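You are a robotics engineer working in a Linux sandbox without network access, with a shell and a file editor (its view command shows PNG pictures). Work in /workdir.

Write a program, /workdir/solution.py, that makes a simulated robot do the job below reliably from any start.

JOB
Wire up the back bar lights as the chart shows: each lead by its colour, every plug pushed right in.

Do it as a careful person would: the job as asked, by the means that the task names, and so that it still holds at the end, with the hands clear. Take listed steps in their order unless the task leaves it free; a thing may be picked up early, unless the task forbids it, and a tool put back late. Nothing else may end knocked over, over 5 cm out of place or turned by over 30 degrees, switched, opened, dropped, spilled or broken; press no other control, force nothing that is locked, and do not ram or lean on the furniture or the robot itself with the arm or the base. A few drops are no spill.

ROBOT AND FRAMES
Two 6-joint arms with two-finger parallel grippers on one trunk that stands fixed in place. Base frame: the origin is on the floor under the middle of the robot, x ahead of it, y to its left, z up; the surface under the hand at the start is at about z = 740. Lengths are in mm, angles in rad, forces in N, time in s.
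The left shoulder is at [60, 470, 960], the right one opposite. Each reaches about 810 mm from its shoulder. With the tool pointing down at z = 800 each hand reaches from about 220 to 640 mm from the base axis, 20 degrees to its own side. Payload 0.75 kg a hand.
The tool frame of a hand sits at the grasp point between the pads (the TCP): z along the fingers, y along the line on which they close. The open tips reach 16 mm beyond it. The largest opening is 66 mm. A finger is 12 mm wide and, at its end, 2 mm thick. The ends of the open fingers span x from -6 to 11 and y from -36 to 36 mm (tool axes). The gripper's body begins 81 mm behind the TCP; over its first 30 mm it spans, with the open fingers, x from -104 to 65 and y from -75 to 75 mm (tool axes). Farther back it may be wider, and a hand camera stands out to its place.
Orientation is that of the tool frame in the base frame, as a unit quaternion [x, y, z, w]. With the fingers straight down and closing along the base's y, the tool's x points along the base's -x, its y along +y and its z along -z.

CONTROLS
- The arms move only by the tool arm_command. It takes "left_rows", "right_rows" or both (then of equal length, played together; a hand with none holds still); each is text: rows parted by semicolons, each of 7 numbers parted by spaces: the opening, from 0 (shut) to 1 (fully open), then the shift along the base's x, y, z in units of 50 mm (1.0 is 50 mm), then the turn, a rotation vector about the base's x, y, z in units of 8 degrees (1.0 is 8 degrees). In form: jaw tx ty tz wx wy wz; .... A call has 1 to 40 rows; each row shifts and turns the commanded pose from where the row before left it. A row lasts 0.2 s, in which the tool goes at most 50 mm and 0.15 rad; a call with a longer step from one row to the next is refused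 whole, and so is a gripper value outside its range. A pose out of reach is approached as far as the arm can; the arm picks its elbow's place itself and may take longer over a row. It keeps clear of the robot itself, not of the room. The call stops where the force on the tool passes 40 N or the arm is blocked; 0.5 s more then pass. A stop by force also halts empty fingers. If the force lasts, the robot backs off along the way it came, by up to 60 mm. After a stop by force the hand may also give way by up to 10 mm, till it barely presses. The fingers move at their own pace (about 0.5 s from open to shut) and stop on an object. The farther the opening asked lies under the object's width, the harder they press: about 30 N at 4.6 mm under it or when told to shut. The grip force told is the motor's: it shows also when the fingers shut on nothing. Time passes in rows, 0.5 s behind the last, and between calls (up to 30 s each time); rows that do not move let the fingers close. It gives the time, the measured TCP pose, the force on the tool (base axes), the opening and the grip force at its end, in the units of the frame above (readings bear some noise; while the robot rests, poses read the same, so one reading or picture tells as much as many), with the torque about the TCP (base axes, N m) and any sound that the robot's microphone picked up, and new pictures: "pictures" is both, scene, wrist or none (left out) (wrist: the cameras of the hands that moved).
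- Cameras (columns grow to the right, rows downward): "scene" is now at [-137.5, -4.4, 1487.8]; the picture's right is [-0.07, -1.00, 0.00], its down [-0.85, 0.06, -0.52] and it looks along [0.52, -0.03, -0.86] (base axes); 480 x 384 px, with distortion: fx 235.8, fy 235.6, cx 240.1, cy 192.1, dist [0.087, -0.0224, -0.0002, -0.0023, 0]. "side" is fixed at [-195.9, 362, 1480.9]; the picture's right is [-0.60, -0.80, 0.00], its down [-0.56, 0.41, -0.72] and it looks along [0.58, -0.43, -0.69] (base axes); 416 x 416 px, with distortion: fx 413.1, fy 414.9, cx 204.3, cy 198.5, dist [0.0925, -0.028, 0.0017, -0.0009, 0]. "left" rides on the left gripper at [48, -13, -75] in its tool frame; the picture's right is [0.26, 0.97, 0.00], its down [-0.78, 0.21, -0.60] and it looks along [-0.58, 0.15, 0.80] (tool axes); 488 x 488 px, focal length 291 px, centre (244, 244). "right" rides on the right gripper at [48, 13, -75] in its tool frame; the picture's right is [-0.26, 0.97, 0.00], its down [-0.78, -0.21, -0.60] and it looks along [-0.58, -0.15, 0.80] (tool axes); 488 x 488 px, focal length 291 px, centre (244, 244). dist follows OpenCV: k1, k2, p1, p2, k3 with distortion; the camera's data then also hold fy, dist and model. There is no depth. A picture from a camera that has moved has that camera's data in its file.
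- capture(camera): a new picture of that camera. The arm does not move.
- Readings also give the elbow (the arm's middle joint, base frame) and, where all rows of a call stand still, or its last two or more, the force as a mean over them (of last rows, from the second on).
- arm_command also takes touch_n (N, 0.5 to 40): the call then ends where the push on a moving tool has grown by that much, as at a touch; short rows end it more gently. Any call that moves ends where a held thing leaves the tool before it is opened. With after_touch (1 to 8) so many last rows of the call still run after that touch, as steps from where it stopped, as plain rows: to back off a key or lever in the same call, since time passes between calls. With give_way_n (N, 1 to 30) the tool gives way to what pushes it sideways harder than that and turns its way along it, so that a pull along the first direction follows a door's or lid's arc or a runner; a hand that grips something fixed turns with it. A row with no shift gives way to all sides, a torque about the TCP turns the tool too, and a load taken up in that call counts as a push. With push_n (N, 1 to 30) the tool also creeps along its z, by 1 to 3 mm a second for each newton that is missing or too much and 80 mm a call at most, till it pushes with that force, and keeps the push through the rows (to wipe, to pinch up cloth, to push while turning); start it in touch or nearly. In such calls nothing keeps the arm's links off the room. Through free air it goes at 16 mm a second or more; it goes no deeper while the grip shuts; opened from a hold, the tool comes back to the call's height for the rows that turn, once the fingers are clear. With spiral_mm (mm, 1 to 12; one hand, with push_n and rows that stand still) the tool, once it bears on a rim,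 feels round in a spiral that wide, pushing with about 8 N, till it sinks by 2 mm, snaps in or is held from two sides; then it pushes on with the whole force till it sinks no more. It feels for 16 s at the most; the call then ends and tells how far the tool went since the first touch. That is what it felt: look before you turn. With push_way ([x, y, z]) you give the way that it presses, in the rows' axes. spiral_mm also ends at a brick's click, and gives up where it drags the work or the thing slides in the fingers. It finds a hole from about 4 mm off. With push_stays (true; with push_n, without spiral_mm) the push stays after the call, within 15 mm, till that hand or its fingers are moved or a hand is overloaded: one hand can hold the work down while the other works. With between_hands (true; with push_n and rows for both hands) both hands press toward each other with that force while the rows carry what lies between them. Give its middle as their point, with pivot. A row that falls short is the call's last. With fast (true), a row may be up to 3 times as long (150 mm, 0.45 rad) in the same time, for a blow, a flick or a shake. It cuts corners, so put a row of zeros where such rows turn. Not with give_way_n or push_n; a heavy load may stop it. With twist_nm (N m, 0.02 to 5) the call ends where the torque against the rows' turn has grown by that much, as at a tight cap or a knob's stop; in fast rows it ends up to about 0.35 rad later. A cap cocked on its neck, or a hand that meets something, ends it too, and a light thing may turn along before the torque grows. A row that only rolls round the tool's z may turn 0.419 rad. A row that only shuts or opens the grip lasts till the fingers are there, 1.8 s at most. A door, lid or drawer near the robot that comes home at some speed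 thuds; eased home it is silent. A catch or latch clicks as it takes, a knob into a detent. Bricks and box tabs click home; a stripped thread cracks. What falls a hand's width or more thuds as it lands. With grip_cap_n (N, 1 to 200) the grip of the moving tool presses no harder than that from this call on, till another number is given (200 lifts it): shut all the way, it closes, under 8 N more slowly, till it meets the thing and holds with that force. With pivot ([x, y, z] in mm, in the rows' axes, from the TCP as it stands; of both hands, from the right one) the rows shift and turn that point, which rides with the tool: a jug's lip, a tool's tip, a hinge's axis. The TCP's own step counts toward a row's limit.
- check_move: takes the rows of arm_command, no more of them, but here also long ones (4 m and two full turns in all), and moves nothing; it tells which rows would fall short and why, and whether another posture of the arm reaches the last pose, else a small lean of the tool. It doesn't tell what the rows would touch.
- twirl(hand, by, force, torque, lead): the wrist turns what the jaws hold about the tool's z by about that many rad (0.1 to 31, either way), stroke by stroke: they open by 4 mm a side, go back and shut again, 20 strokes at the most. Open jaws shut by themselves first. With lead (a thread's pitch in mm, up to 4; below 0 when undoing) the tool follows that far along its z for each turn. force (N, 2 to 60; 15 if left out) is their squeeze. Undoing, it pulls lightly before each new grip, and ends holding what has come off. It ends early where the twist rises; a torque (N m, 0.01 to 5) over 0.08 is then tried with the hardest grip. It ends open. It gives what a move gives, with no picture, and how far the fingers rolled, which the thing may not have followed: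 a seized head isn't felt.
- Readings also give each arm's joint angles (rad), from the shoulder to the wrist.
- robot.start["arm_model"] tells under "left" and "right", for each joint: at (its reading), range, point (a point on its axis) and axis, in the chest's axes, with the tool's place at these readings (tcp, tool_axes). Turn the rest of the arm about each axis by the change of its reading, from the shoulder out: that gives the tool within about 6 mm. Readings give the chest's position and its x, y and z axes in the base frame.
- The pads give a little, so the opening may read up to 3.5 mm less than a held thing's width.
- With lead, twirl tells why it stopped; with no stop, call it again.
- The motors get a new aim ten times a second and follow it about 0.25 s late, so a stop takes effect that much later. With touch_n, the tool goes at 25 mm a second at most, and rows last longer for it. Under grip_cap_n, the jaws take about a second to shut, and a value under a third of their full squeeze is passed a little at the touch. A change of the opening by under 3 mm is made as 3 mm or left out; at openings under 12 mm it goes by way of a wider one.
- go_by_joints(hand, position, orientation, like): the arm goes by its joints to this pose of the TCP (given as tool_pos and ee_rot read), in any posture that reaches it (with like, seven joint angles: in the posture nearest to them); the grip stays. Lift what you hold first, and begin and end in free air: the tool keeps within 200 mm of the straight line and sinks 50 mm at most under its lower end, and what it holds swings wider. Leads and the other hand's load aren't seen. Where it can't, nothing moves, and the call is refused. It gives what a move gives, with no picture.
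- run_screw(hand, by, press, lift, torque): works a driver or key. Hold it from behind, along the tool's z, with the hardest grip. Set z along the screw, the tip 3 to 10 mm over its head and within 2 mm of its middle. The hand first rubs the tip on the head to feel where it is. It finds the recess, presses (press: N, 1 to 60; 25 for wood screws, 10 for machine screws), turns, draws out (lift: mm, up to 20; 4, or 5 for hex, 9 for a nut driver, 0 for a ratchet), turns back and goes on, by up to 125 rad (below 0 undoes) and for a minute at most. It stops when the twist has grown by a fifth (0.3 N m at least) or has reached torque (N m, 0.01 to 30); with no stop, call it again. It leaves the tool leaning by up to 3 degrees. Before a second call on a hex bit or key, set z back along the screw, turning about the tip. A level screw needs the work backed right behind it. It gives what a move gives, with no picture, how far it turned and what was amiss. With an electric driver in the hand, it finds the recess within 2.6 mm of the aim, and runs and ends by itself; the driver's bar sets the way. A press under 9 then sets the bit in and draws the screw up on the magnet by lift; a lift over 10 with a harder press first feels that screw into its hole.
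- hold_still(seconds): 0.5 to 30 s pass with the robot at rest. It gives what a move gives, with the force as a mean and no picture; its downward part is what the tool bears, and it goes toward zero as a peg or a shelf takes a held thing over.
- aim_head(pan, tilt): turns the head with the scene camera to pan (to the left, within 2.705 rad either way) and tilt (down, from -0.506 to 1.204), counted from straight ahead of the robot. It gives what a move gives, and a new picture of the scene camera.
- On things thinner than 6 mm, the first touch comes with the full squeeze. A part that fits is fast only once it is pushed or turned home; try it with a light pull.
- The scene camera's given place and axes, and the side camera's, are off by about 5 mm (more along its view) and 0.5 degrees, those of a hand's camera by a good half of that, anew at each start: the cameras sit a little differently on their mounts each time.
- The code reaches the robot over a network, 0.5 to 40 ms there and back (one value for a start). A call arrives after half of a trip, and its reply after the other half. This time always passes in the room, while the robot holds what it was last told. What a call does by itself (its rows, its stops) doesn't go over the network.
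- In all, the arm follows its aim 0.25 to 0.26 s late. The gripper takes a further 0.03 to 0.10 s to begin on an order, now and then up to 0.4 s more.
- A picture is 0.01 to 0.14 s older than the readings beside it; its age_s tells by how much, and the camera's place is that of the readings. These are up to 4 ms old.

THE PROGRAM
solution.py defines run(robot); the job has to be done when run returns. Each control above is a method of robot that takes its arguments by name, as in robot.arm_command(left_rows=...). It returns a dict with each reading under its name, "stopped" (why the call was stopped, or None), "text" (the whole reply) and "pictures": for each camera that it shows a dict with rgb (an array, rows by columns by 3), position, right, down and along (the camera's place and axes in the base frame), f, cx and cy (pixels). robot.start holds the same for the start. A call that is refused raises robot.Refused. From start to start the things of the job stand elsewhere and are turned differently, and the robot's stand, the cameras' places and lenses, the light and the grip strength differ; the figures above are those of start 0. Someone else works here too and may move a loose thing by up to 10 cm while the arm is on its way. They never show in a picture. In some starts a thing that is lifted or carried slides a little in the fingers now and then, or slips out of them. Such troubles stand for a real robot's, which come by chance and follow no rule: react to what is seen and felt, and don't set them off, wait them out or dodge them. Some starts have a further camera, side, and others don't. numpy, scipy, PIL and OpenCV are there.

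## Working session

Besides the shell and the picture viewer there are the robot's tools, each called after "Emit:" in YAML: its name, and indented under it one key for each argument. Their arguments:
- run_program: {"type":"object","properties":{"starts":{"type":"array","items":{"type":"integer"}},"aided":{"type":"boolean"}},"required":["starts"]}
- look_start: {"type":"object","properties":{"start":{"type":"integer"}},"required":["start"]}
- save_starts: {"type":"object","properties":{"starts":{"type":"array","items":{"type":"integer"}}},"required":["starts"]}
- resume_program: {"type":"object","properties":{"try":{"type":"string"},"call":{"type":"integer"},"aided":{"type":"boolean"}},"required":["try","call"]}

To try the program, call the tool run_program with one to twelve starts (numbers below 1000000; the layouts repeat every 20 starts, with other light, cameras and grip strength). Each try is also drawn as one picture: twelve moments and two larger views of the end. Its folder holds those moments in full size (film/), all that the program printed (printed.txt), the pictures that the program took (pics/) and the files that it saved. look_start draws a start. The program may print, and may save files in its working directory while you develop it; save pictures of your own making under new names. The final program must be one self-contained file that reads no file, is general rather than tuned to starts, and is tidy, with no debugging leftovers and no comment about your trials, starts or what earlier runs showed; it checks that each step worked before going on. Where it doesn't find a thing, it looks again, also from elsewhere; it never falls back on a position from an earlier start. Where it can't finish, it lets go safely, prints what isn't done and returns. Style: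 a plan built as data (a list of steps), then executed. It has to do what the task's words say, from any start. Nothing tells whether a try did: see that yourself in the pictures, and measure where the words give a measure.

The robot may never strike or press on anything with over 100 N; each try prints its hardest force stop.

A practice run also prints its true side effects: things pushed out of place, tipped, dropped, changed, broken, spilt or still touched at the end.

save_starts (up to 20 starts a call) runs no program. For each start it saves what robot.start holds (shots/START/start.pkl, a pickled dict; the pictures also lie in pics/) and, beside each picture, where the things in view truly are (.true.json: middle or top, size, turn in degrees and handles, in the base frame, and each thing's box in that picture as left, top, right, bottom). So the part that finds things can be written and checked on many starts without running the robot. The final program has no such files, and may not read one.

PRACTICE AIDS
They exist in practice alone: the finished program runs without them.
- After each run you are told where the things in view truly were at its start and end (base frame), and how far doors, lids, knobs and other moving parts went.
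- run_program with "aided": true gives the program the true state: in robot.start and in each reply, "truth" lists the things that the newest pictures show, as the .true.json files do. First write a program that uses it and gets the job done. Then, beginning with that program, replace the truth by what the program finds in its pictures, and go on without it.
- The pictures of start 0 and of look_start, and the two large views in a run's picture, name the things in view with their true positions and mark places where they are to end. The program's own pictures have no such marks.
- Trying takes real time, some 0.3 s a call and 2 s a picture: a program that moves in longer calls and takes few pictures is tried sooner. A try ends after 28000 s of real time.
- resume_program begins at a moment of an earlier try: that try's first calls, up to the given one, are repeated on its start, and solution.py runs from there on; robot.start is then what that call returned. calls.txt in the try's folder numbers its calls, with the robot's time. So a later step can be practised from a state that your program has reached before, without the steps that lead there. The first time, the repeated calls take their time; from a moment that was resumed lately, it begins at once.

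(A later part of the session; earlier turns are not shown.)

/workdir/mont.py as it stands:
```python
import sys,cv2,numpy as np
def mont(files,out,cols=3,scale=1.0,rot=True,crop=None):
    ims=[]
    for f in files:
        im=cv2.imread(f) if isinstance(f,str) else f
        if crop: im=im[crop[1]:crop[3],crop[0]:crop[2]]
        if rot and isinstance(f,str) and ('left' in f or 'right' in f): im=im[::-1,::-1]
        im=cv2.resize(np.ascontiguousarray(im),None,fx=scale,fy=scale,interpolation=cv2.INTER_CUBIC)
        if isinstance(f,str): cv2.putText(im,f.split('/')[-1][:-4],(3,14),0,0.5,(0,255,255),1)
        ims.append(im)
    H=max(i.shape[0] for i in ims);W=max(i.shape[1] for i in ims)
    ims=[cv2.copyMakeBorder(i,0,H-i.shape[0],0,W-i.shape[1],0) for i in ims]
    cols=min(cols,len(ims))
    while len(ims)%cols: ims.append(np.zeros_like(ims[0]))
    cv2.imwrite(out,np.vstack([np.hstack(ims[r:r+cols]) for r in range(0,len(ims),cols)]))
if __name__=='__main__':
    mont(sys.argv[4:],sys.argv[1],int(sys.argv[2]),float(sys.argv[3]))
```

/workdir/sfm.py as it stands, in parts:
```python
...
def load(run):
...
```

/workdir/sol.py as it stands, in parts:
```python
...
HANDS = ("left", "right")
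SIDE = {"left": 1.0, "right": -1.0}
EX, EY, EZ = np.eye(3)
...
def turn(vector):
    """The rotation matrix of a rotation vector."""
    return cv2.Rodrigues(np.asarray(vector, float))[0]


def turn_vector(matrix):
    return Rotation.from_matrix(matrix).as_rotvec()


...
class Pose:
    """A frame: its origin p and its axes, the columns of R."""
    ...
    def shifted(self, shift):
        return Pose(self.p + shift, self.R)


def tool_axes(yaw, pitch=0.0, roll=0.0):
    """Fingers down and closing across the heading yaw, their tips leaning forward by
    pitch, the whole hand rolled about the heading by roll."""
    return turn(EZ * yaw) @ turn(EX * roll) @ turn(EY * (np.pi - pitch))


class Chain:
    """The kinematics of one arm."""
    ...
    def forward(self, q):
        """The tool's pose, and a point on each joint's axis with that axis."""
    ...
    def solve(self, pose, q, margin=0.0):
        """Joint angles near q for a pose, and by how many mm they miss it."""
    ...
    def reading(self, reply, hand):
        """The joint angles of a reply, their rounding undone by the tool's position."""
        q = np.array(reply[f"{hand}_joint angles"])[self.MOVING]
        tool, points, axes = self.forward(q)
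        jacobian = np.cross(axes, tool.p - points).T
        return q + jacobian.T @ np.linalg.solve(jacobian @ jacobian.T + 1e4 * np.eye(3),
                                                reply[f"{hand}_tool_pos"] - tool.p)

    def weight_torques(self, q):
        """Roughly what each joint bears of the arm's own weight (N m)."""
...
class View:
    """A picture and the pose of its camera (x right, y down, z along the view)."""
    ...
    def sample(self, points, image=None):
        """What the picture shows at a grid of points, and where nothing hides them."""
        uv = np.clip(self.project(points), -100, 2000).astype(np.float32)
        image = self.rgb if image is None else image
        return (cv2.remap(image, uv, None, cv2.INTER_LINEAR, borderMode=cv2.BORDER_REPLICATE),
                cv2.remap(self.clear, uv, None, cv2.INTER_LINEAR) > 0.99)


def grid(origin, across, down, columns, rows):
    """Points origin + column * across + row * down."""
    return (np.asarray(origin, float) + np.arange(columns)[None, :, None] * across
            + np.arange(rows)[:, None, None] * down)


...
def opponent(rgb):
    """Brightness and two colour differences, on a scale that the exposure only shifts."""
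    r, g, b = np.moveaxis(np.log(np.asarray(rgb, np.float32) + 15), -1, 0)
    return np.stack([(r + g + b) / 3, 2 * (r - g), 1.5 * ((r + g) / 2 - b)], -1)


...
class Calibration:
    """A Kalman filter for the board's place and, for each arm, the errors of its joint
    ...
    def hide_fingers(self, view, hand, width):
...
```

View /workdir/v/a.png

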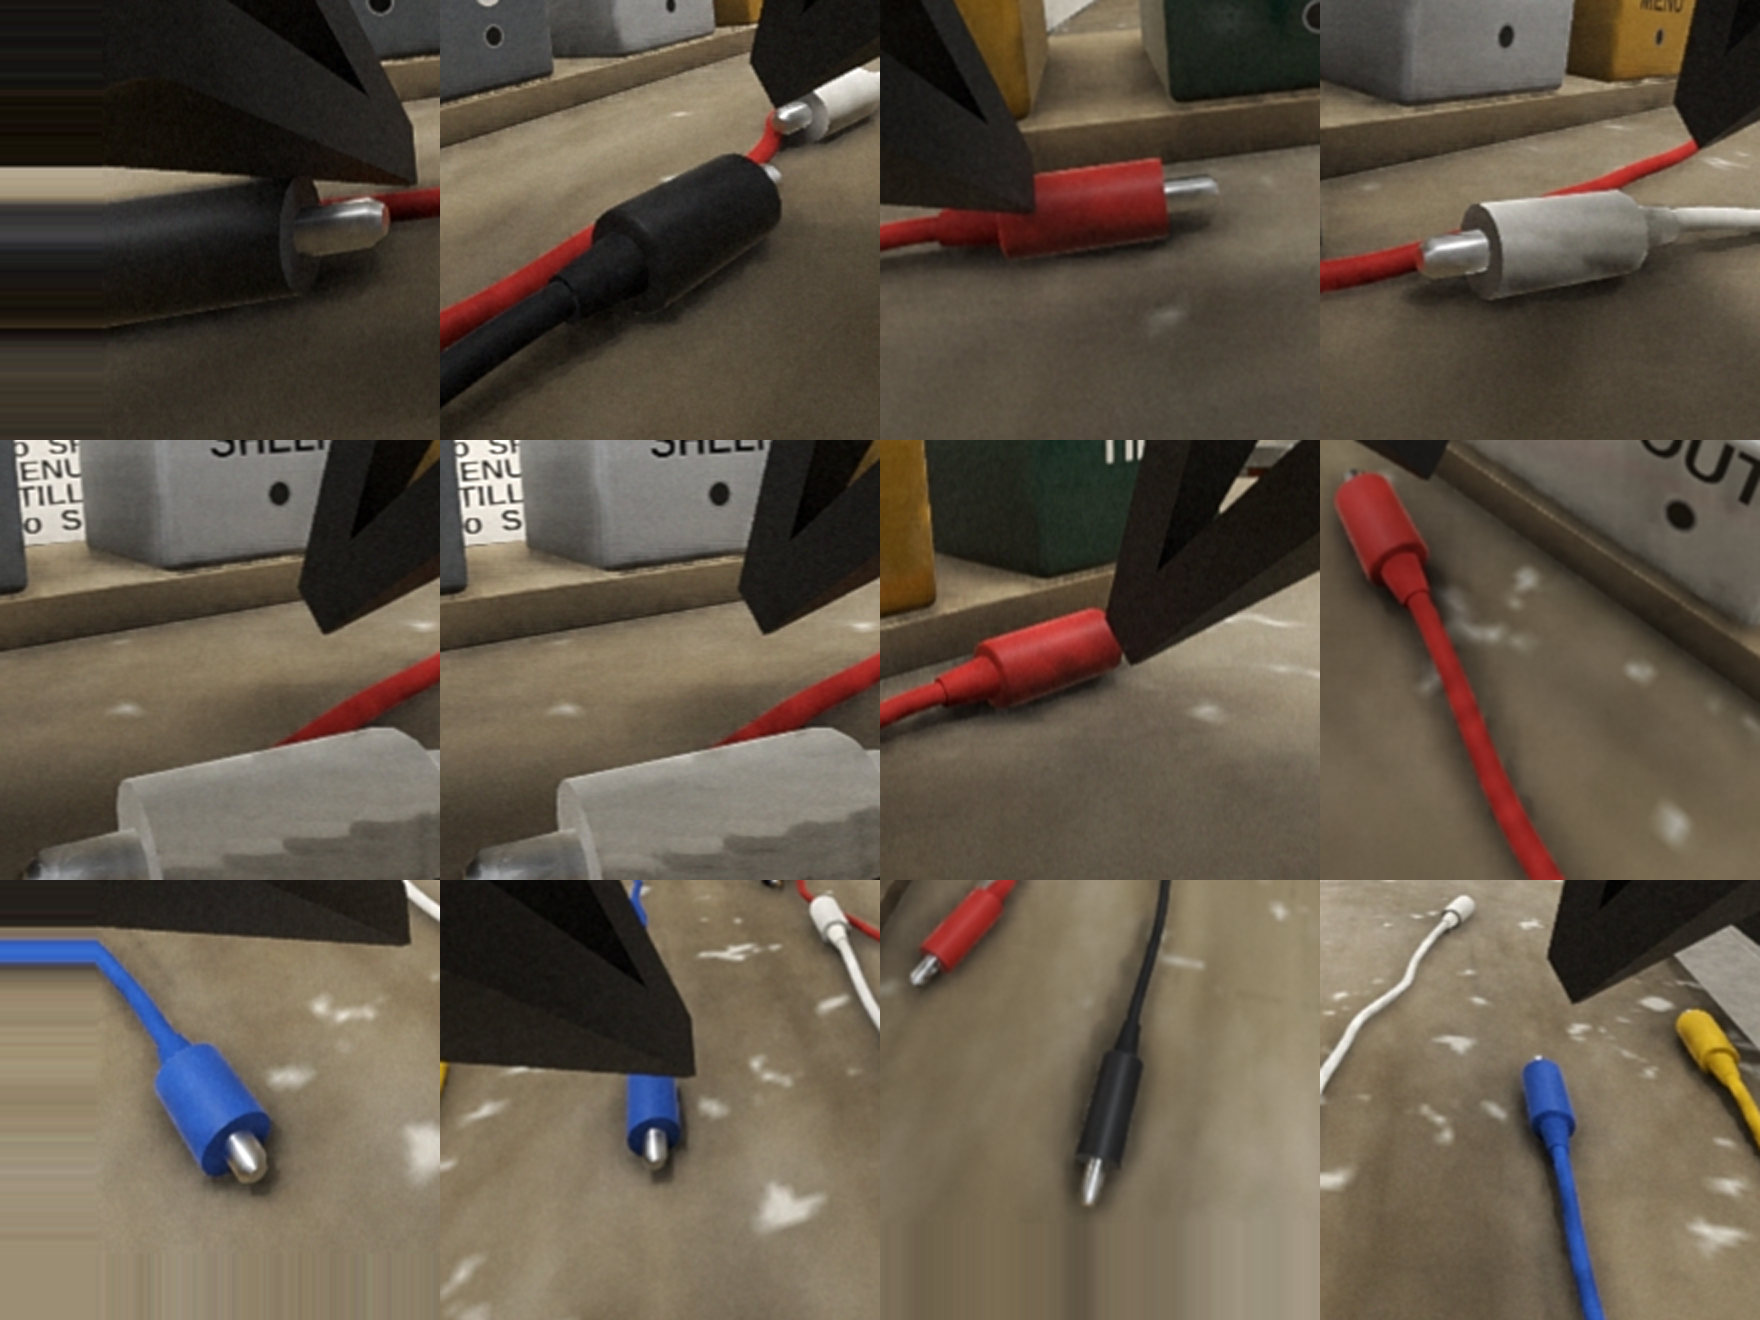

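```bash
cd /workdir; cat > t_col.py <<'E'
from sol import *
import pickle,json
from mont import mont
np.set_printoptions(precision=2,suppress=True,linewidth=190)
S={};ims=[];TT=[]
for i in range(20):
    st=pickle.load(open(f'shots/{i}/start.pkl','rb'))
    for h in HANDS:
        v=View(st['pictures'][h]);C=Calibration({},Pose([0,0,0]));C.hide_fingers(v,h,66)
        im,ok=v.sample(grid([400,450,740],-EY*4,-EX*4,225,50));o=opponent(im[ok]);tb=np.median(o,0);TT.append(tb)
        O=opponent(v.rgb)-tb
        S.setdefault('table',[]).append(o[::20]-tb)
        for t in json.load(open(f'shots/{i}/pics/000_{h}.true.json'))['things']:
            if 'plug' in t['name']:
                l,tp,r,b=t['box'];u=((l+r)//2,(tp+b)//2)
                if min(l,tp)>3 and max(r,b)<484 and v.clear[tp:b,l:r].min()>0:
                    S.setdefault(t['name'],[]).append(O[u[1]-3:u[1]+4,u[0]-3:u[0]+4].reshape(-1,3))
        if h=='left' and i<12 or h=='right' and i>=12: ims.append(np.uint8(v.rgb[::-1,::-1,::-1]))
print('table',np.min(TT,0),np.mean(TT,0),np.max(TT,0))
for k,a in S.items():
    a=np.concatenate(a);print(k,len(a));print(np.percentile(a,[1,10,50,90,99],0).T)
mont(ims,'v/a.png',5,0.75)
E
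python3 t_col.py
```

```text
Traceback (most recent call last):
  File "/workdir/t_col.py", line 15, in <module>
    l,tp,r,b=t['box'];u=((l+r)//2,(tp+b)//2)
             ~^^^^^^^
KeyError: 'box'
```

View /workdir/v/a.png

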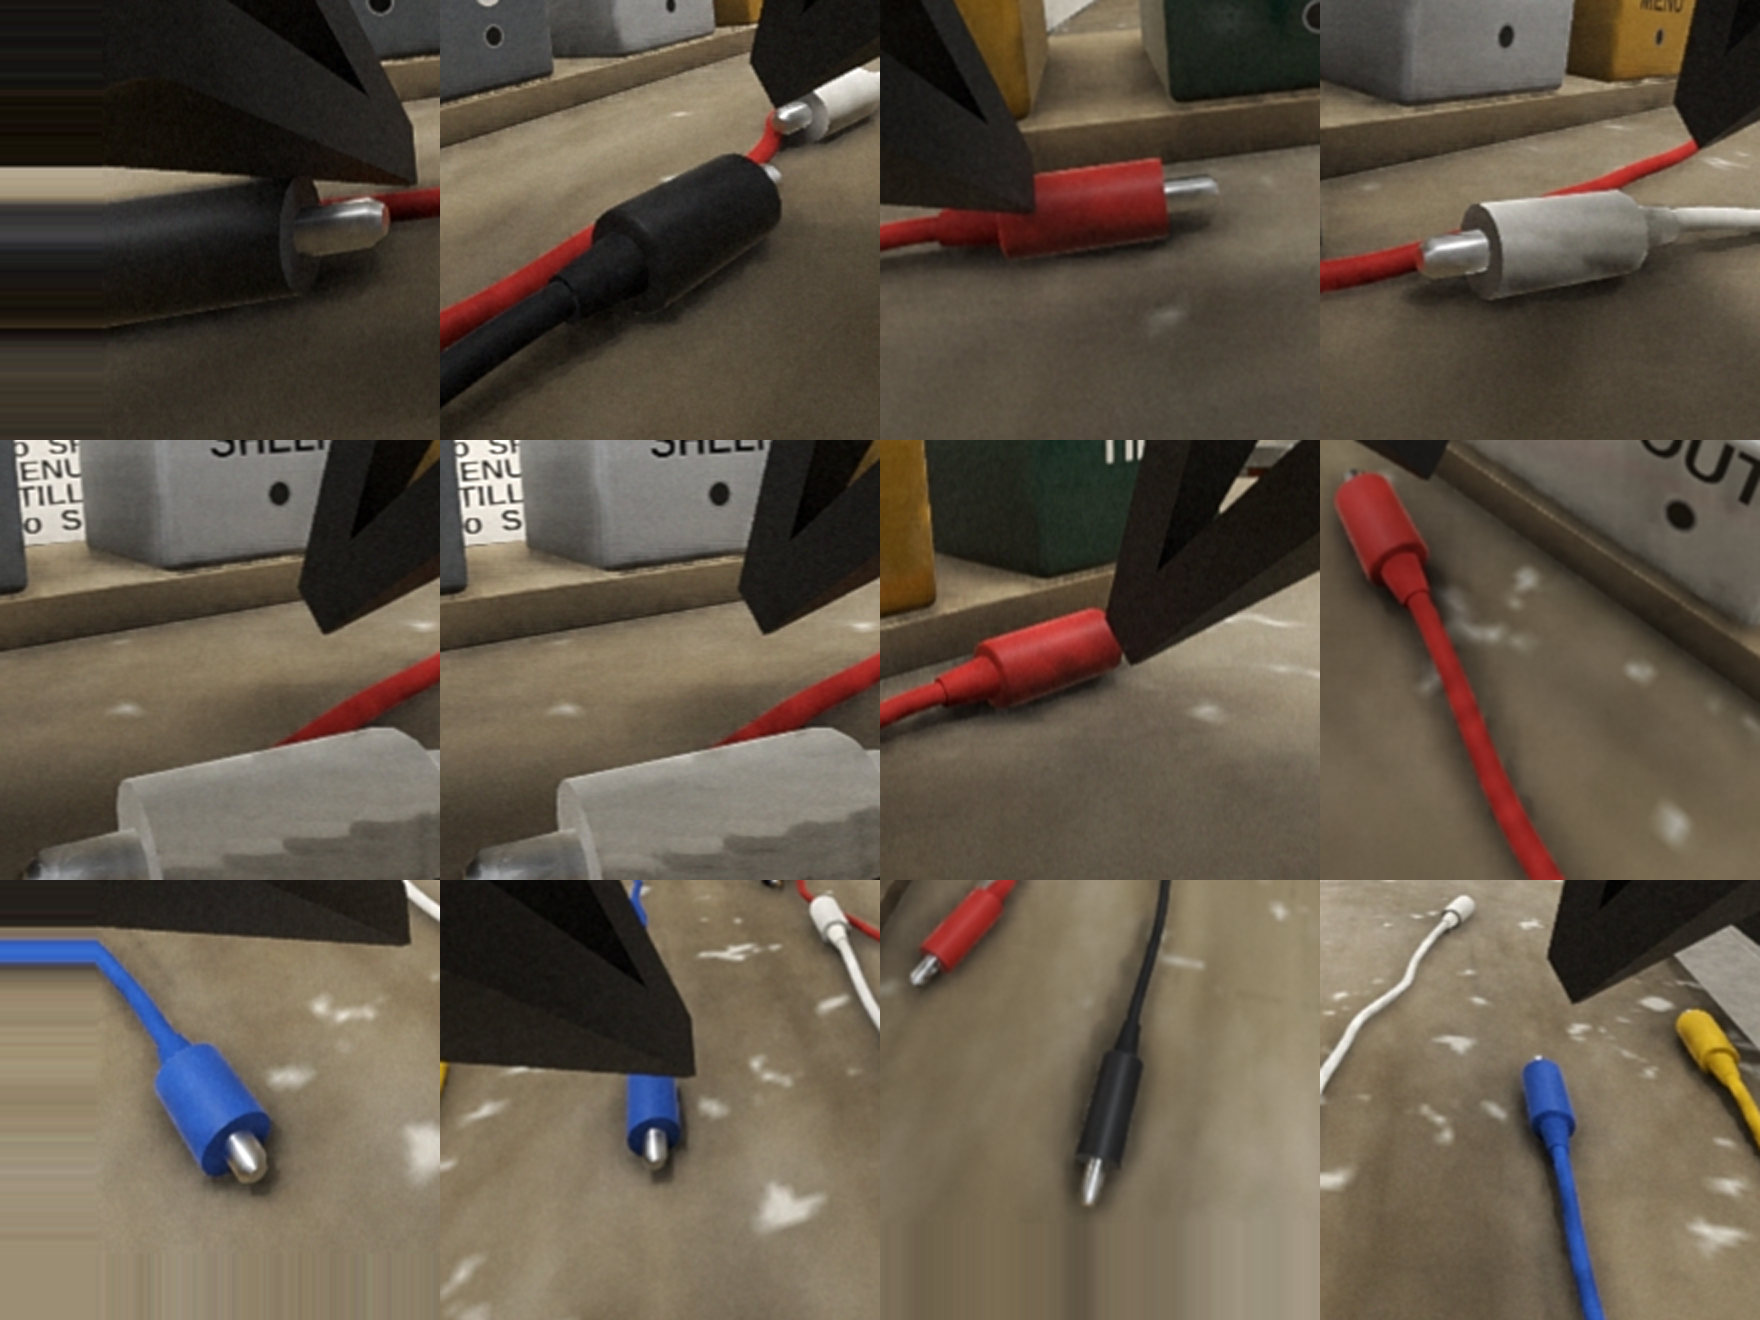

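```bash
cd /workdir; sed -i "s/if 'plug' in t\['name'\]:/if 'plug' in t['name'] and 'box' in t:/" t_col.py; python3 t_col.py
```

```text
table [ 4.69 -0.05  0.13] [4.89 0.14 0.3 ] [5.13 0.28 0.42]
table 9371
[[-0.73 -0.23  0.    0.12  0.41]
 [-0.5  -0.06 -0.    0.06  1.27]
 [-1.05 -0.13  0.    0.1   0.93]]
black plug 1666
[[-1.07 -0.95 -0.71 -0.43 -0.27]
 [-0.25 -0.21 -0.16 -0.1   1.3 ]
 [-0.43 -0.4  -0.36 -0.28  0.22]]
red plug 1764
[[-0.53 -0.44 -0.29 -0.1   0.  ]
 [ 1.22  1.45  1.76  1.99  2.1 ]
 [ 0.27  0.34  0.5   0.62  0.71]]
white plug 1715
[[ 0.41  0.46  0.54  0.61  0.64]
 [-0.19 -0.18 -0.15 -0.12 -0.11]
 [-0.35 -0.31 -0.27 -0.22 -0.19]]
blue plug 1421
[[-0.39 -0.31 -0.18 -0.02  0.08]
 [-1.27 -1.2  -1.05 -0.89 -0.72]
 [-1.7  -1.64 -1.49 -1.32 -1.18]]
yellow plug 1176
[[-0.11 -0.03  0.1   0.2   0.28]
 [ 0.03  0.06  0.1   0.14  0.18]
 [ 0.96  1.16  1.48  1.73  1.88]]
```

View /workdir/v/a.png

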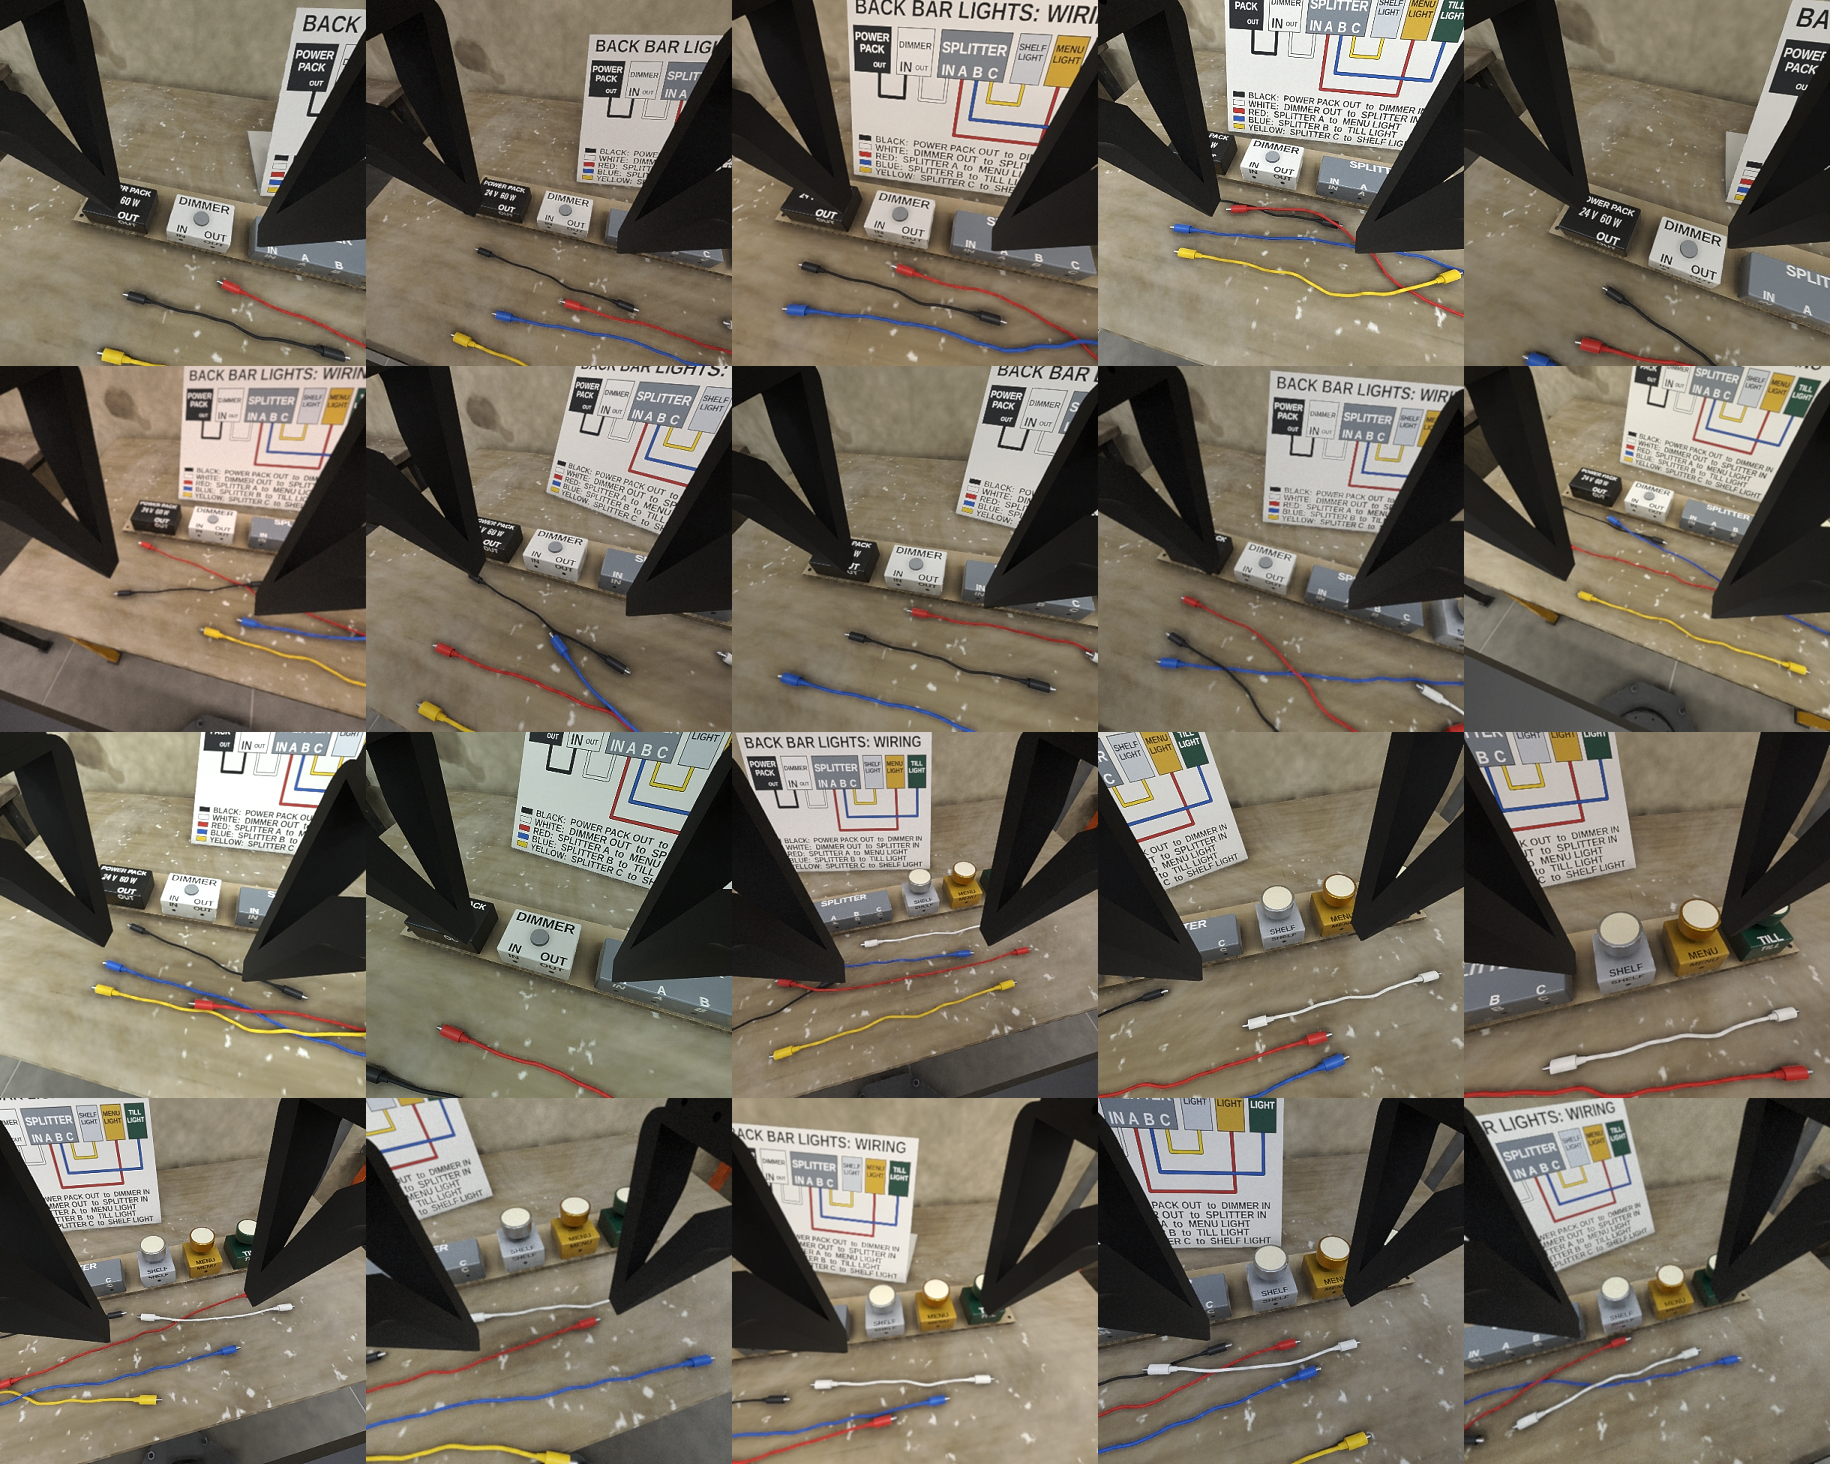

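```bash
cd /workdir; cat > t_rest.py <<'E'
from sol import *
import pickle,sys,glob
np.set_printoptions(precision=1,suppress=True,linewidth=190)
for d in ['runs/003_start0','runs/003_start7','runs/004_start5','runs/004_start9','runs/005_start13']:
    st,L=pickle.load(open(d+'/log.pkl','rb'))
    for h in HANDS:
        ch=Chain(st,h);prev=None;A=[]
        for l in L:
            if l['h']!=h: continue
            r=l['r'];q=ch.reading(r,h);P=Pose(l['p'],l['R']);qc,_=ch.solve(P,q)
            if r['stopped'] or 'out of reach' in r['text']: break
            if prev is not None and l['p'][2]>785:
                Pm=Pose(P.p*.85+prev[0].p*.15,turn(.15*turn_vector(prev[0].R@P.R.T))@P.R);qm,_=ch.solve(Pm,qc)
                A.append(np.c_[q-qc,ch.weight_torques(q),(qc-qm),q-prev[1]])
            prev=(P,q)
        if len(A)<8: continue
        A=np.array(A);out=[]
        for j in range(6):
            a=A[:,j];a=a[(np.abs(a[:,2])>.004)&(a[:,2]*a[:,3]>0)]
            if len(a)<6: out.append('-'*20);continue
            X=np.c_[a[:,1]+1e-9,np.sign(a[:,2])];c=np.linalg.lstsq(X,a[:,0]*1e3,rcond=1e-6)[0]
            out.append('n%3d g%5.1f(%4.1f) f%5.1f r%4.1f'%(len(a),c[0],np.abs(a[:,1]).mean(),c[1],(a[:,0]*1e3-X@c).std()))
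        print(d[5:],h[0],' | '.join(out))
print(L[3]['r']['text'])
E
python3 t_rest.py
```

```text
003_start0 l n 20 g -0.0( 0.0) f -1.8 r 5.0 | n 15 g -0.0( 8.1) f-11.8 r 7.5 | n 23 g  3.0( 3.7) f -3.1 r 5.3 | n 22 g-28.2( 0.2) f  4.6 r11.1 | n 23 g  5.2( 0.2) f -5.7 r 7.8 | n 23 g-557.9( 0.0) f  7.6 r12.0
003_start7 l n 21 g -0.0( 0.0) f -1.6 r 5.5 | n 17 g -1.5( 8.3) f -9.6 r13.0 | n 25 g  6.5( 3.7) f -1.3 r 7.4 | n 25 g-53.9( 0.2) f  6.9 r20.2 | n 26 g -1.9( 0.2) f -9.4 r 9.7 | n 25 g413.3( 0.0) f  8.3 r20.6
004_start5 r n  6 g -0.0( 0.0) f  0.2 r 2.1 | n 14 g -0.9( 8.8) f-11.8 r 9.4 | n 15 g  6.2( 3.6) f-10.2 r 6.1 | n 12 g  6.4( 0.2) f  4.5 r 7.1 | n  6 g-36.0( 0.1) f  1.8 r 4.9 | n 17 g-5358.3( 0.0) f  0.6 r 8.4
004_start9 r n  6 g -0.0( 0.0) f  0.6 r 3.1 | n 15 g -0.8( 9.0) f-12.0 r10.3 | n 15 g  5.3( 3.6) f -7.8 r 4.7 | n 12 g 47.2( 0.2) f -4.5 r17.6 | n  6 g-44.1( 0.1) f  3.5 r 5.7 | n 16 g-9177.8( 0.0) f -8.1 r16.0
005_start13 l -------------------- | -------------------- | -------------------- | -------------------- | -------------------- | --------------------
005_start13 r -------------------- | -------------------- | -------------------- | -------------------- | -------------------- | n  7 g-5337.8( 0.0) f  3.0 r 7.4
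time: 8.3
left_tool_pos: [339.0, 249.7, 954.2]
left_ee_rot: [-0.001, 0.996, -0.005, -0.086]
left_ft_force: [-1.0, -0.2, 1.0]
left_mean force: [-0.57, 0.1, 1.58]
left_moment: [0.06, -0.07, -0.01]
left_width: 66.0
left_finger_force: 0.0
left_joint angles: [0.609, 0.133, 0.0, 1.773, 0.108, 1.374, 0.583]
left_elbow: [141.0, 414.0, 1249.7]
right_tool_pos: [329.0, -250.9, 836.6]
right_ee_rot: [-0.707, 0.708, 0.009, -0.006]
right_ft_force: [1.1, 0.9, 4.0]
right_mean force: [1.49, 0.83, 3.34]
right_moment: [-0.14, 0.16, 0.02]
right_width: 66.0
right_finger_force: 0.0
right_joint angles: [0.675, 0.234, 0.0, 2.073, 0.019, 0.85, -0.909]
right_elbow: [159.9, -389.9, 1237.9]
right joints allow a turn about the tool's z of: [3.84, -2.094]
chest position: [-0.0, 0.1, 960.0]
chest axes: [[1.0, 0.0, 0.0], [0.0, 1.0, 0.0], [0.0, 0.0, 1.0]]
head pan, tilt: [0.04, 0.913]
```

```bash
cd /workdir; cat > solution.py <<'E'
import sys; sys.path.insert(0,'/workdir')
from sol import *
import pickle
def run(robot):
    st=robot.start;ch={h:Chain(st,h) for h in HANDS};LOG=[]
    aim={h:Pose(st[h+'_tool_pos'],Rotation.from_quat(st[h+'_ee_rot']).as_matrix()) for h in HANDS}
    def go(P,tag,still=2,step=40):
        rows={h:[] for h in HANDS}
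        for k in range(len(P['left'])):
            d={h:(P[h][k].p-aim[h].p,turn_vector(P[h][k].R@aim[h].R.T)) for h in HANDS}
            n=int(max(max(1,np.ceil(np.linalg.norm(a)/step),np.ceil(np.linalg.norm(b)/.13)) for a,b in d.values()))
            for h in HANDS:
                rows[h]+=[[.3,*(d[h][0]/n/50),*(np.degrees(d[h][1])/n/8)]]*n;aim[h]=P[h][k]
        r=robot.arm_command(**{h+'_rows':';'.join(' '.join('%.5f'%x for x in w) for w in rows[h]+[[.3,0,0,0,0,0,0]]*still) for h in HANDS},pictures='none')
        if r['stopped'] or 'reach' in r['text']: print(tag,r['stopped'],'reach' in r['text'])
        LOG.append((tag,{h:(aim[h].p,aim[h].R) for h in HANDS},{k:v for k,v in r.items() if k!='pictures'}))
        return r
    rng=np.random.default_rng(0)
    home={h:np.array(st[h+'_joint angles'])[Chain.MOVING] for h in HANDS}
    go({h:[Pose([330,SIDE[h]*200,950],tool_axes(0,.35))] for h in HANDS},'x')
    D=np.array([4,15,8,4,4,4])*1e-3
    for x,y in((400,250),(420,140)):
        B={h:Pose([x,SIDE[h]*y,880],tool_axes(0,.35)) for h in HANDS}
        q0={h:ch[h].solve(B[h],home[h])[0] for h in HANDS}
        go({h:[B[h]] for h in HANDS},'x')
        F=lambda h,q:ch[h].forward(q)[0]
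        for mode in ('back','backslow','dither','stroke'):
            for i in range(9):
                d=rng.uniform(-2,2,3);T={h:B[h].shifted(d) for h in HANDS};q={h:ch[h].solve(T[h],q0[h])[0] for h in HANDS}
                sg={h:np.sign(ch[h].solve(T[h].shifted([5,0,0]),q[h])[0]-q[h]) for h in HANDS}
                if mode=='back': go({h:[F(h,q[h]-sg[h]*(2*D+.012))]*2+[T[h]] for h in HANDS},(mode,x))
                if mode=='backslow': go({h:[F(h,q[h]-sg[h]*(2*D+.012)*a) for a in(1,1,.6,.35,.2,.1,.04)]+[T[h]] for h in HANDS},(mode,x))
                if mode=='dither': go({h:[F(h,q[h]+sg[h]*(D+.002)*a*(-1)**k) for k,a in enumerate(np.linspace(2.4,.5,12))]+[T[h]] for h in HANDS},(mode,x))
                if mode=='stroke': go({h:[T[h].shifted([-a,0,0]) for a in(30,30,20,12,7,3,1)]+[T[h]] for h in HANDS},(mode,x))
    for i in range(50):
        go({h:[Pose([rng.uniform(300,430),SIDE[h]*rng.uniform(170,330),rng.uniform(880,930)],tool_axes(rng.uniform(-1.2,1.2),rng.uniform(0,.4)))] for h in HANDS},('rand',0))
        go({h:[aim[h].shifted([0,0,-a]) for a in (20,35,43,48,50)] for h in HANDS},('down',0))
    pickle.dump((st,LOG),open('log.pkl','wb'))
E
```

```text
(no output)
```

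Emit:
run_program:
  starts: [1,6,11]

```text
start 1: the program ran to its end; ended at 423 s after 175 calls; force stops 0; side effects: none; picture: runs/006_start1/film.png
truly, at the start (base frame, mm): black lead middle [360.0, 198.0, 743.0]; black plug middle [372.0, 334.0, 746.0], turned -6.0 degrees; black plug middle [348.0, 62.0, 746.0], turned -4.0 degrees; white lead middle [360.0, -248.0, 743.0]; white plug middle [364.0, -111.0, 746.0], turned -2.0 degrees; white plug middle [358.0, -384.0, 746.0], turned -1.0 degrees; red lead middle [324.0, -89.0, 743.0]; red plug middle [327.0, 148.0, 746.0], turned -17.0 degrees; red plug middle [321.0, -325.0, 746.0], turned 50.0 degrees; blue lead middle [293.0, -1.0, 743.0]; blue plug middle [281.0, 255.0, 746.0], turned -175.0 degrees; blue plug middle [258.0, -251.0, 746.0], turned 157.0 degrees; yellow lead middle [223.0, 112.0, 743.0]; yellow plug middle [234.0, 308.0, 746.0], turned -177.0 degrees; yellow plug middle [213.0, -85.0, 746.0], turned 28.0 degrees
truly, at the end (base frame, mm): black lead middle [360.0, 198.0, 743.0]; black plug middle [372.0, 334.0, 746.0], turned -6.0 degrees; black plug middle [348.0, 62.0, 746.0], turned -4.0 degrees; white lead middle [360.0, -248.0, 743.0]; white plug middle [364.0, -111.0, 746.0], turned -2.0 degrees; white plug middle [358.0, -384.0, 746.0], turned -1.0 degrees; red lead middle [324.0, -89.0, 743.0]; red plug middle [327.0, 148.0, 746.0], turned -17.0 degrees; red plug middle [321.0, -325.0, 746.0], turned 50.0 degrees; blue lead middle [293.0, -1.0, 743.0]; blue plug middle [281.0, 255.0, 746.0], turned -175.0 degrees; blue plug middle [258.0, -251.0, 746.0], turned 157.0 degrees; yellow lead middle [223.0, 112.0, 743.0]; yellow plug middle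 [234.0, 308.0, 746.0], turned -177.0 degrees; yellow plug middle [213.0, -85.0, 746.0], turned 28.0 degrees; wiring chart middle [710.0, -5.0, 873.0], turned -83.0 degrees

start 6: the program ran to its end; ended at 427 s after 175 calls; force stops 0; side effects: none; picture: runs/006_start6/film.png
truly, at the start (base frame, mm): black lead middle [420.0, 195.0, 743.0]; black plug middle [451.0, 328.0, 746.0], turned -14.0 degrees; black plug middle [389.0, 62.0, 746.0], turned -13.0 degrees; white lead middle [394.0, -214.0, 743.0]; white plug middle [443.0, -87.0, 746.0], turned -21.0 degrees; white plug middle [346.0, -343.0, 746.0], turned -20.0 degrees; red lead middle [331.0, 63.0, 743.0]; red plug middle [325.0, 299.0, 746.0], turned -149.0 degrees; red plug middle [336.0, -174.0, 746.0], turned 14.0 degrees; blue lead middle [306.0, -98.0, 743.0]; blue plug middle [387.0, 142.0, 746.0], turned 147.0 degrees; blue plug middle [265.0, -351.0, 746.0], turned 10.0 degrees; yellow lead middle [259.0, 73.0, 743.0]; yellow plug middle [258.0, 269.0, 746.0], turned -174.0 degrees; yellow plug middle [259.0, -124.0, 746.0], turned 31.0 degrees
truly, at the end (base frame, mm): black lead middle [420.0, 195.0, 743.0]; black plug middle [451.0, 328.0, 746.0], turned -14.0 degrees; black plug middle [389.0, 62.0, 746.0], turned -13.0 degrees; white lead middle [394.0, -214.0, 743.0]; white plug middle [443.0, -87.0, 746.0], turned -21.0 degrees; white plug middle [346.0, -343.0, 746.0], turned -20.0 degrees; red lead middle [331.0, 63.0, 743.0]; red plug middle [325.0, 299.0, 746.0], turned -149.0 degrees; red plug middle [336.0, -174.0, 746.0], turned 14.0 degrees; blue lead middle [306.0, -98.0, 743.0]; blue plug middle [387.0, 142.0, 746.0], turned 147.0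 degrees; blue plug middle [265.0, -351.0, 746.0], turned 10.0 degrees; yellow lead middle [259.0, 73.0, 743.0]; yellow plug middle [258.0, 269.0, 746.0], turned -174.0 degrees; yellow plug middle [259.0, -124.0, 746.0], turned 31.0 degrees; wiring chart middle [785.0, 73.0, 873.0], turned -106.0 degrees

start 11: the program ran to its end; ended at 425 s after 175 calls; force stops 0; side effects: none; picture: runs/006_start11/film.png
truly, at the start (base frame, mm): black lead middle [288.0, 196.0, 743.0]; black plug middle [280.0, 333.0, 746.0], turned 3.0 degrees; black plug middle [297.0, 60.0, 746.0], turned 4.0 degrees; white lead middle [370.0, -234.0, 743.0]; white plug middle [408.0, -102.0, 746.0], turned -16.0 degrees; white plug middle [334.0, -366.0, 746.0], turned -15.0 degrees; red lead middle [334.0, 30.0, 743.0]; red plug middle [343.0, 266.0, 746.0], turned -6.0 degrees; red plug middle [325.0, -207.0, 746.0], turned 0.0 degrees; blue lead middle [240.0, 41.0, 743.0]; blue plug middle [214.0, 296.0, 746.0], turned 6.0 degrees; blue plug middle [271.0, -212.0, 746.0], turned -1.0 degrees; yellow lead middle [234.0, 5.0, 744.0]; yellow plug middle [254.0, 200.0, 746.0], turned -2.0 degrees; yellow plug middle [238.0, -188.0, 746.0], turned 11.0 degrees; wiring chart middle [770.0, 116.0, 873.0], turned -98.0 degrees
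truly, at the end (base frame, mm): black lead middle [288.0, 196.0, 743.0]; black plug middle [280.0, 333.0, 746.0], turned 3.0 degrees; black plug middle [297.0, 60.0, 746.0], turned 4.0 degrees; white lead middle [370.0, -234.0, 743.0]; white plug middle [408.0, -102.0, 746.0], turned -16.0 degrees; white plug middle [334.0, -366.0, 746.0], turned -15.0 degrees; red lead middle [334.0, 30.0, 743.0]; red plug middle [343.0, 266.0, 746.0], turned -6.0 degrees; red plug middle [325.0, -207.0, 746.0], turned 0.0 degrees; blue lead middle [240.0, 41.0, 743.0]; blue plug middle [214.0, 296.0, 746.0], turned 6.0 degrees; blue plug middle [271.0, -212.0, 746.0], turned -1.0 degrees; yellow lead middle [234.0, 5.0, 744.0]; yellow plug middle [254.0, 200.0, 746.0], turned -2.0 degrees; yellow plug middle [238.0, -188.0, 746.0], turned 11.0 degrees; wiring chart middle [770.0, 116.0, 873.0], turned -98.0 degrees
```

```bash
cd /workdir; cat > t_rest2.py <<'E'
from sol import *
import pickle,sys,glob
np.set_printoptions(precision=1,suppress=True,linewidth=190)
for d in sorted(glob.glob('runs/006_*')):
    st,L=pickle.load(open(d+'/log.pkl','rb'))
    for h in HANDS:
        ch=Chain(st,h);G={}
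        for tag,aim,r in L:
            q=ch.reading(r,h);P=Pose(*aim[h]);qc,_=ch.solve(P,q);T=ch.forward(q)[0]
            G.setdefault(tag,[]).append(np.r_[T.p-P.p,(q-qc)*1e3,ch.weight_torques(q),np.sign(ch.solve(P.shifted([0,0,-3]),qc)[0]-qc)])
        for tag,a in G.items():
            a=np.array(a)
            if tag!='x' and (d.endswith('t1') or tag[1]!=420): print(d[5:],h[0],'%-18s'%str(tag),a[:,:3].mean(0),a[:,:3].std(0),a[:,3:9].mean(0),a[:,3:9].std(0))
E
python3 t_rest2.py
```

```text
006_start1 l ('back', 400)      [-5.   2.7  1.2] [0.4 0.5 0.3] [  0.4 -19.7  23.2   4.1  -7.7  -5.8] [1.7 1.9 2.8 1.7 3.1 2.6]
006_start1 l ('backslow', 400)  [-5.1  2.8  1.9] [0.2 0.3 0.3] [ -0.9 -22.3  24.    8.1  -8.3 -11.3] [1.4 1.  1.1 2.3 1.8 3.8]
006_start1 l ('dither', 400)    [-4.5  2.9 -0.8] [0.5 0.6 0.4] [ -0.5 -10.8  16.7   6.7  -0.6  -7.5] [1.5 1.3 0.9 2.  1.8 2.4]
006_start1 l ('stroke', 400)    [-5.7  2.2  1.4] [0.2 0.3 0.3] [  2.7 -19.6  21.8   5.5  -3.2  -3.9] [0.6 1.2 1.  0.6 0.5 0.9]
006_start1 l ('back', 420)      [-5.3  3.1 -0.1] [0.3 0.3 0.3] [  3.2 -18.2  30.4  -1.3 -13.6   3.4] [1.  1.2 1.7 2.3 2.4 2.6]
006_start1 l ('backslow', 420)  [-5.7  2.7  0.3] [0.3 0.4 0.5] [  4.3 -19.9  32.   -1.6 -15.2   1.9] [0.7 1.6 2.3 1.9 2.5 1.7]
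006_start1 l ('dither', 420)    [-4.5  3.4 -4.2] [0.3 0.3 0.4] [ 1.9 -5.4 23.4 -1.  -8.6  3.8] [0.7 0.8 1.  1.2 2.5 1.9]
006_start1 l ('stroke', 420)    [-6.2  2.5  0.4] [0.4 0.3 0.3] [  6.2 -19.1  30.3  -3.4 -11.1   3.1] [0.7 1.  1.3 0.6 0.9 0.9]
006_start1 l ('rand', 0)        [-4.8  3.9 -1.9] [1.4 1.7 3.3] [-1.  -9.5 20.   4.   0.6 -7.1] [ 6.5 10.1  8.  12.4  8.  12.8]
006_start1 l ('down', 0)        [-2.9  2.3  5.4] [0.7 1.1 0.8] [ -1.3 -24.2  14.7   6.    4.5  -8.4] [ 6.4  4.1  5.2 14.3  8.  15.3]
006_start1 r ('back', 400)      [-5.2 -2.9  1.7] [0.4 0.4 0.3] [ -2.5 -23.1  25.7  11.9 -11.3 -14.5] [2.  1.5 1.9 3.7 1.8 3.9]
006_start1 r ('backslow', 400)  [-5.1 -2.6  2.2] [0.3 0.3 0.5] [ -0.9 -23.   23.7   9.4  -8.3 -13.2] [1.3 1.8 1.6 3.3 1.8 4.4]
006_start1 r ('dither', 400)    [-3.6 -2.2  0.3] [0.6 0.4 0.5] [ -3.1 -12.5  14.8  13.6  -4.1 -14.9] [1.2 1.3 1.4 2.4 2.1 4.2]
006_start1 r ('stroke', 400)    [-6.1 -2.1  1.7] [0.4 0.3 0.5] [  2.  -23.1  26.1   7.9  -9.5  -6.2] [0.6 1.4 1.5 0.9 1.2 1.2]
006_start1 r ('back', 420)      [-5.6 -2.9  0.1] [0.5 0.3 0.4] [  3.2 -18.3  29.3   2.  -11.8  -1.4] [1.3 1.2 2.2 3.3 2.  4.4]
006_start1 r ('backslow', 420)  [-6.  -3.   0.6] [0.4 0.5 0.4] [  4.1 -20.5  31.2   0.4 -12.2   0.1] [1.3 2.  2.1 1.1 1.8 1.8]
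006_start1 r ('dither', 420)    [-4.6 -3.2 -3.1] [0.5 0.4 0.6] [  0.5  -8.6  24.    4.8 -10.1  -1.9] [0.8 0.6 1.4 1.5 1.4 1.3]
006_start1 r ('stroke', 420)    [-6.  -3.7  0.6] [0.5 0.4 0.3] [  2.1 -20.9  31.5   3.9 -10.6  -4.2] [0.9 1.4 2.  0.6 1.  1. ]
006_start1 r ('rand', 0)        [-4.9 -1.6 -0.4] [2.2 1.6 2.7] [  0.2  -7.6  10.6  10.3   9.3 -10.5] [ 7.1  9.5 10.4 11.9 10.3 13.4]
006_start1 r ('down', 0)        [-2.5  0.5  6.3] [0.8 1.1 0.9] [  0.9 -20.8   3.2  12.1  14.6 -12.5] [ 7.1  4.5  6.5 13.  11.7 15.5]
006_start11 l ('back', 400)      [-3.5  2.2  2.5] [0.4 0.6 0.4] [ -0.8 -19.   17.4   4.5  -4.8  -8.3] [1.4 1.5 2.2 2.9 2.2 3.8]
006_start11 l ('backslow', 400)  [-3.3  1.8  3.3] [0.5 0.2 0.4] [  0.9 -20.2  16.8   1.2  -4.5  -6. ] [1.  1.9 1.8 4.1 1.9 4.4]
006_start11 l ('dither', 400)    [-2.9  1.2  0.6] [0.3 0.7 0.7] [ 0.4 -8.7  8.7  6.3  2.  -8.2] [1.7 2.1 1.5 2.3 1.4 3.6]
006_start11 l ('stroke', 400)    [-4.5  1.6  3.2] [0.3 0.3 0.3] [  2.2 -21.5  18.1   4.4  -2.3  -2.8] [0.9 0.9 1.1 0.7 1.2 1.5]
006_start11 l ('rand', 0)        [-3.   2.7 -0.1] [1.6 1.9 3.1] [-1.1 -7.  10.   3.8  6.5 -8.1] [ 6.6  9.9  8.3 13.9  7.1 12.9]
006_start11 l ('down', 0)        [-0.6  0.9  7.3] [0.7 1.1 0.8] [ -1.8 -21.9   3.7   6.7  10.4 -11.3] [ 6.8  4.7  5.2 15.2  7.8 16.6]
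006_start11 r ('back', 400)      [-3.6 -1.4  2.1] [0.3 0.8 0.5] [  1.7 -17.   16.7   1.8  -5.5  -4.7] [2.1 1.6 2.4 2.9 3.2 3.7]
006_start11 r ('backslow', 400)  [-3.6 -0.9  3.1] [0.4 0.4 0.6] [  2.5 -19.1  15.8   2.6  -4.3  -5.8] [1.2 1.4 2.1 2.2 2.9 3.3]
006_start11 r ('dither', 400)    [-2.4 -1.3  0.1] [0.4 1.  0.5] [ 0.6 -6.7  8.4  2.4  0.6 -2.1] [1.9 2.  1.9 2.5 1.3 4.3]
006_start11 r ('stroke', 400)    [-4.8 -0.1  2.2] [0.3 0.3 0.4] [  7.6 -17.   15.9  -1.8  -1.6   0.7] [1.1 1.2 1.  0.7 1.5 1.5]
006_start11 r ('rand', 0)        [-3.4 -0.4  0. ] [2.1 1.6 3. ] [ 3.8 -3.3  3.9  3.2 10.9 -2.8] [ 6.3  9.1  8.  10.6  7.4 10.4]
006_start11 r ('down', 0)        [-1.   1.5  7. ] [1.1 1.1 1. ] [  3.4 -17.9  -3.1   6.1  16.6  -5.9] [ 6.8  4.5  4.4 11.4  8.  12.9]
006_start6 l ('back', 400)      [-4.   1.8  3. ] [0.3 0.5 0.6] [  1.1 -21.5  19.6   3.   -6.8  -5.3] [1.1 2.4 1.8 2.4 2.5 1.9]
006_start6 l ('backslow', 400)  [-4.2  1.8  3.3] [0.5 0.5 0.4] [  1.2 -23.   20.7   3.2  -7.5  -6.9] [1.8 1.2 1.9 2.4 3.  2.9]
006_start6 l ('dither', 400)    [-3.5  2.   0.7] [0.7 0.6 0.7] [ -0.4 -12.2  13.4   6.6  -0.7  -8.2] [2.2 1.3 1.9 4.1 2.9 5.7]
006_start6 l ('stroke', 400)    [-5.1  0.4  3.5] [0.5 0.3 0.4] [  5.9 -20.6  15.3   5.1   1.8  -4.1] [1.4 1.  1.  0.8 1.2 1.8]
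006_start6 l ('rand', 0)        [-3.4  3.   0.2] [1.6 1.6 3.2] [ -1.5 -10.1  13.6   4.2   3.9  -8.4] [ 8.2 10.1  8.4 16.8  7.7 16.5]
006_start6 l ('down', 0)        [-1.9  1.   7.4] [0.9 1.  0.9] [ -0.5 -25.3   8.2   7.7   9.3 -11. ] [ 8.2  4.6  5.6 18.5  8.9 20.2]
006_start6 r ('back', 400)      [-3.3 -1.2  3.3] [0.6 0.7 0.4] [ -0.1 -18.8  13.8   8.8  -2.8 -12.3] [2.2 1.3 3.3 5.1 3.6 5.6]
006_start6 r ('backslow', 400)  [-3.5 -0.6  3.6] [0.4 0.3 0.4] [  2.1 -20.   14.9   6.   -4.2  -9.9] [1.8 1.5 1.8 4.  3.  4. ]
006_start6 r ('dither', 400)    [-2.4 -0.7  1. ] [0.8 0.5 0.7] [ -1.   -8.5   6.6  12.    1.2 -14.8] [1.4 1.7 1.9 2.1 2.  3.3]
006_start6 r ('stroke', 400)    [-4.   0.3  2.9] [0.3 0.5 0.4] [  4.4 -16.8  12.4   7.9  -1.4  -6.4] [1.2 1.7 1.6 0.8 1.4 1.3]
006_start6 r ('rand', 0)        [-3.1  0.5  0.9] [1.9 1.6 2.8] [ 3.  -2.6 -0.8  7.9 14.9 -6.6] [ 6.8  9.4  8.3 11.1  8.3 11.3]
006_start6 r ('down', 0)        [-1.3  2.   7.6] [1.  1.1 0.9] [  3.1 -18.3  -6.1  10.6  21.7 -10. ] [ 6.3  4.7  5.3 12.2  9.6 13.2]
```

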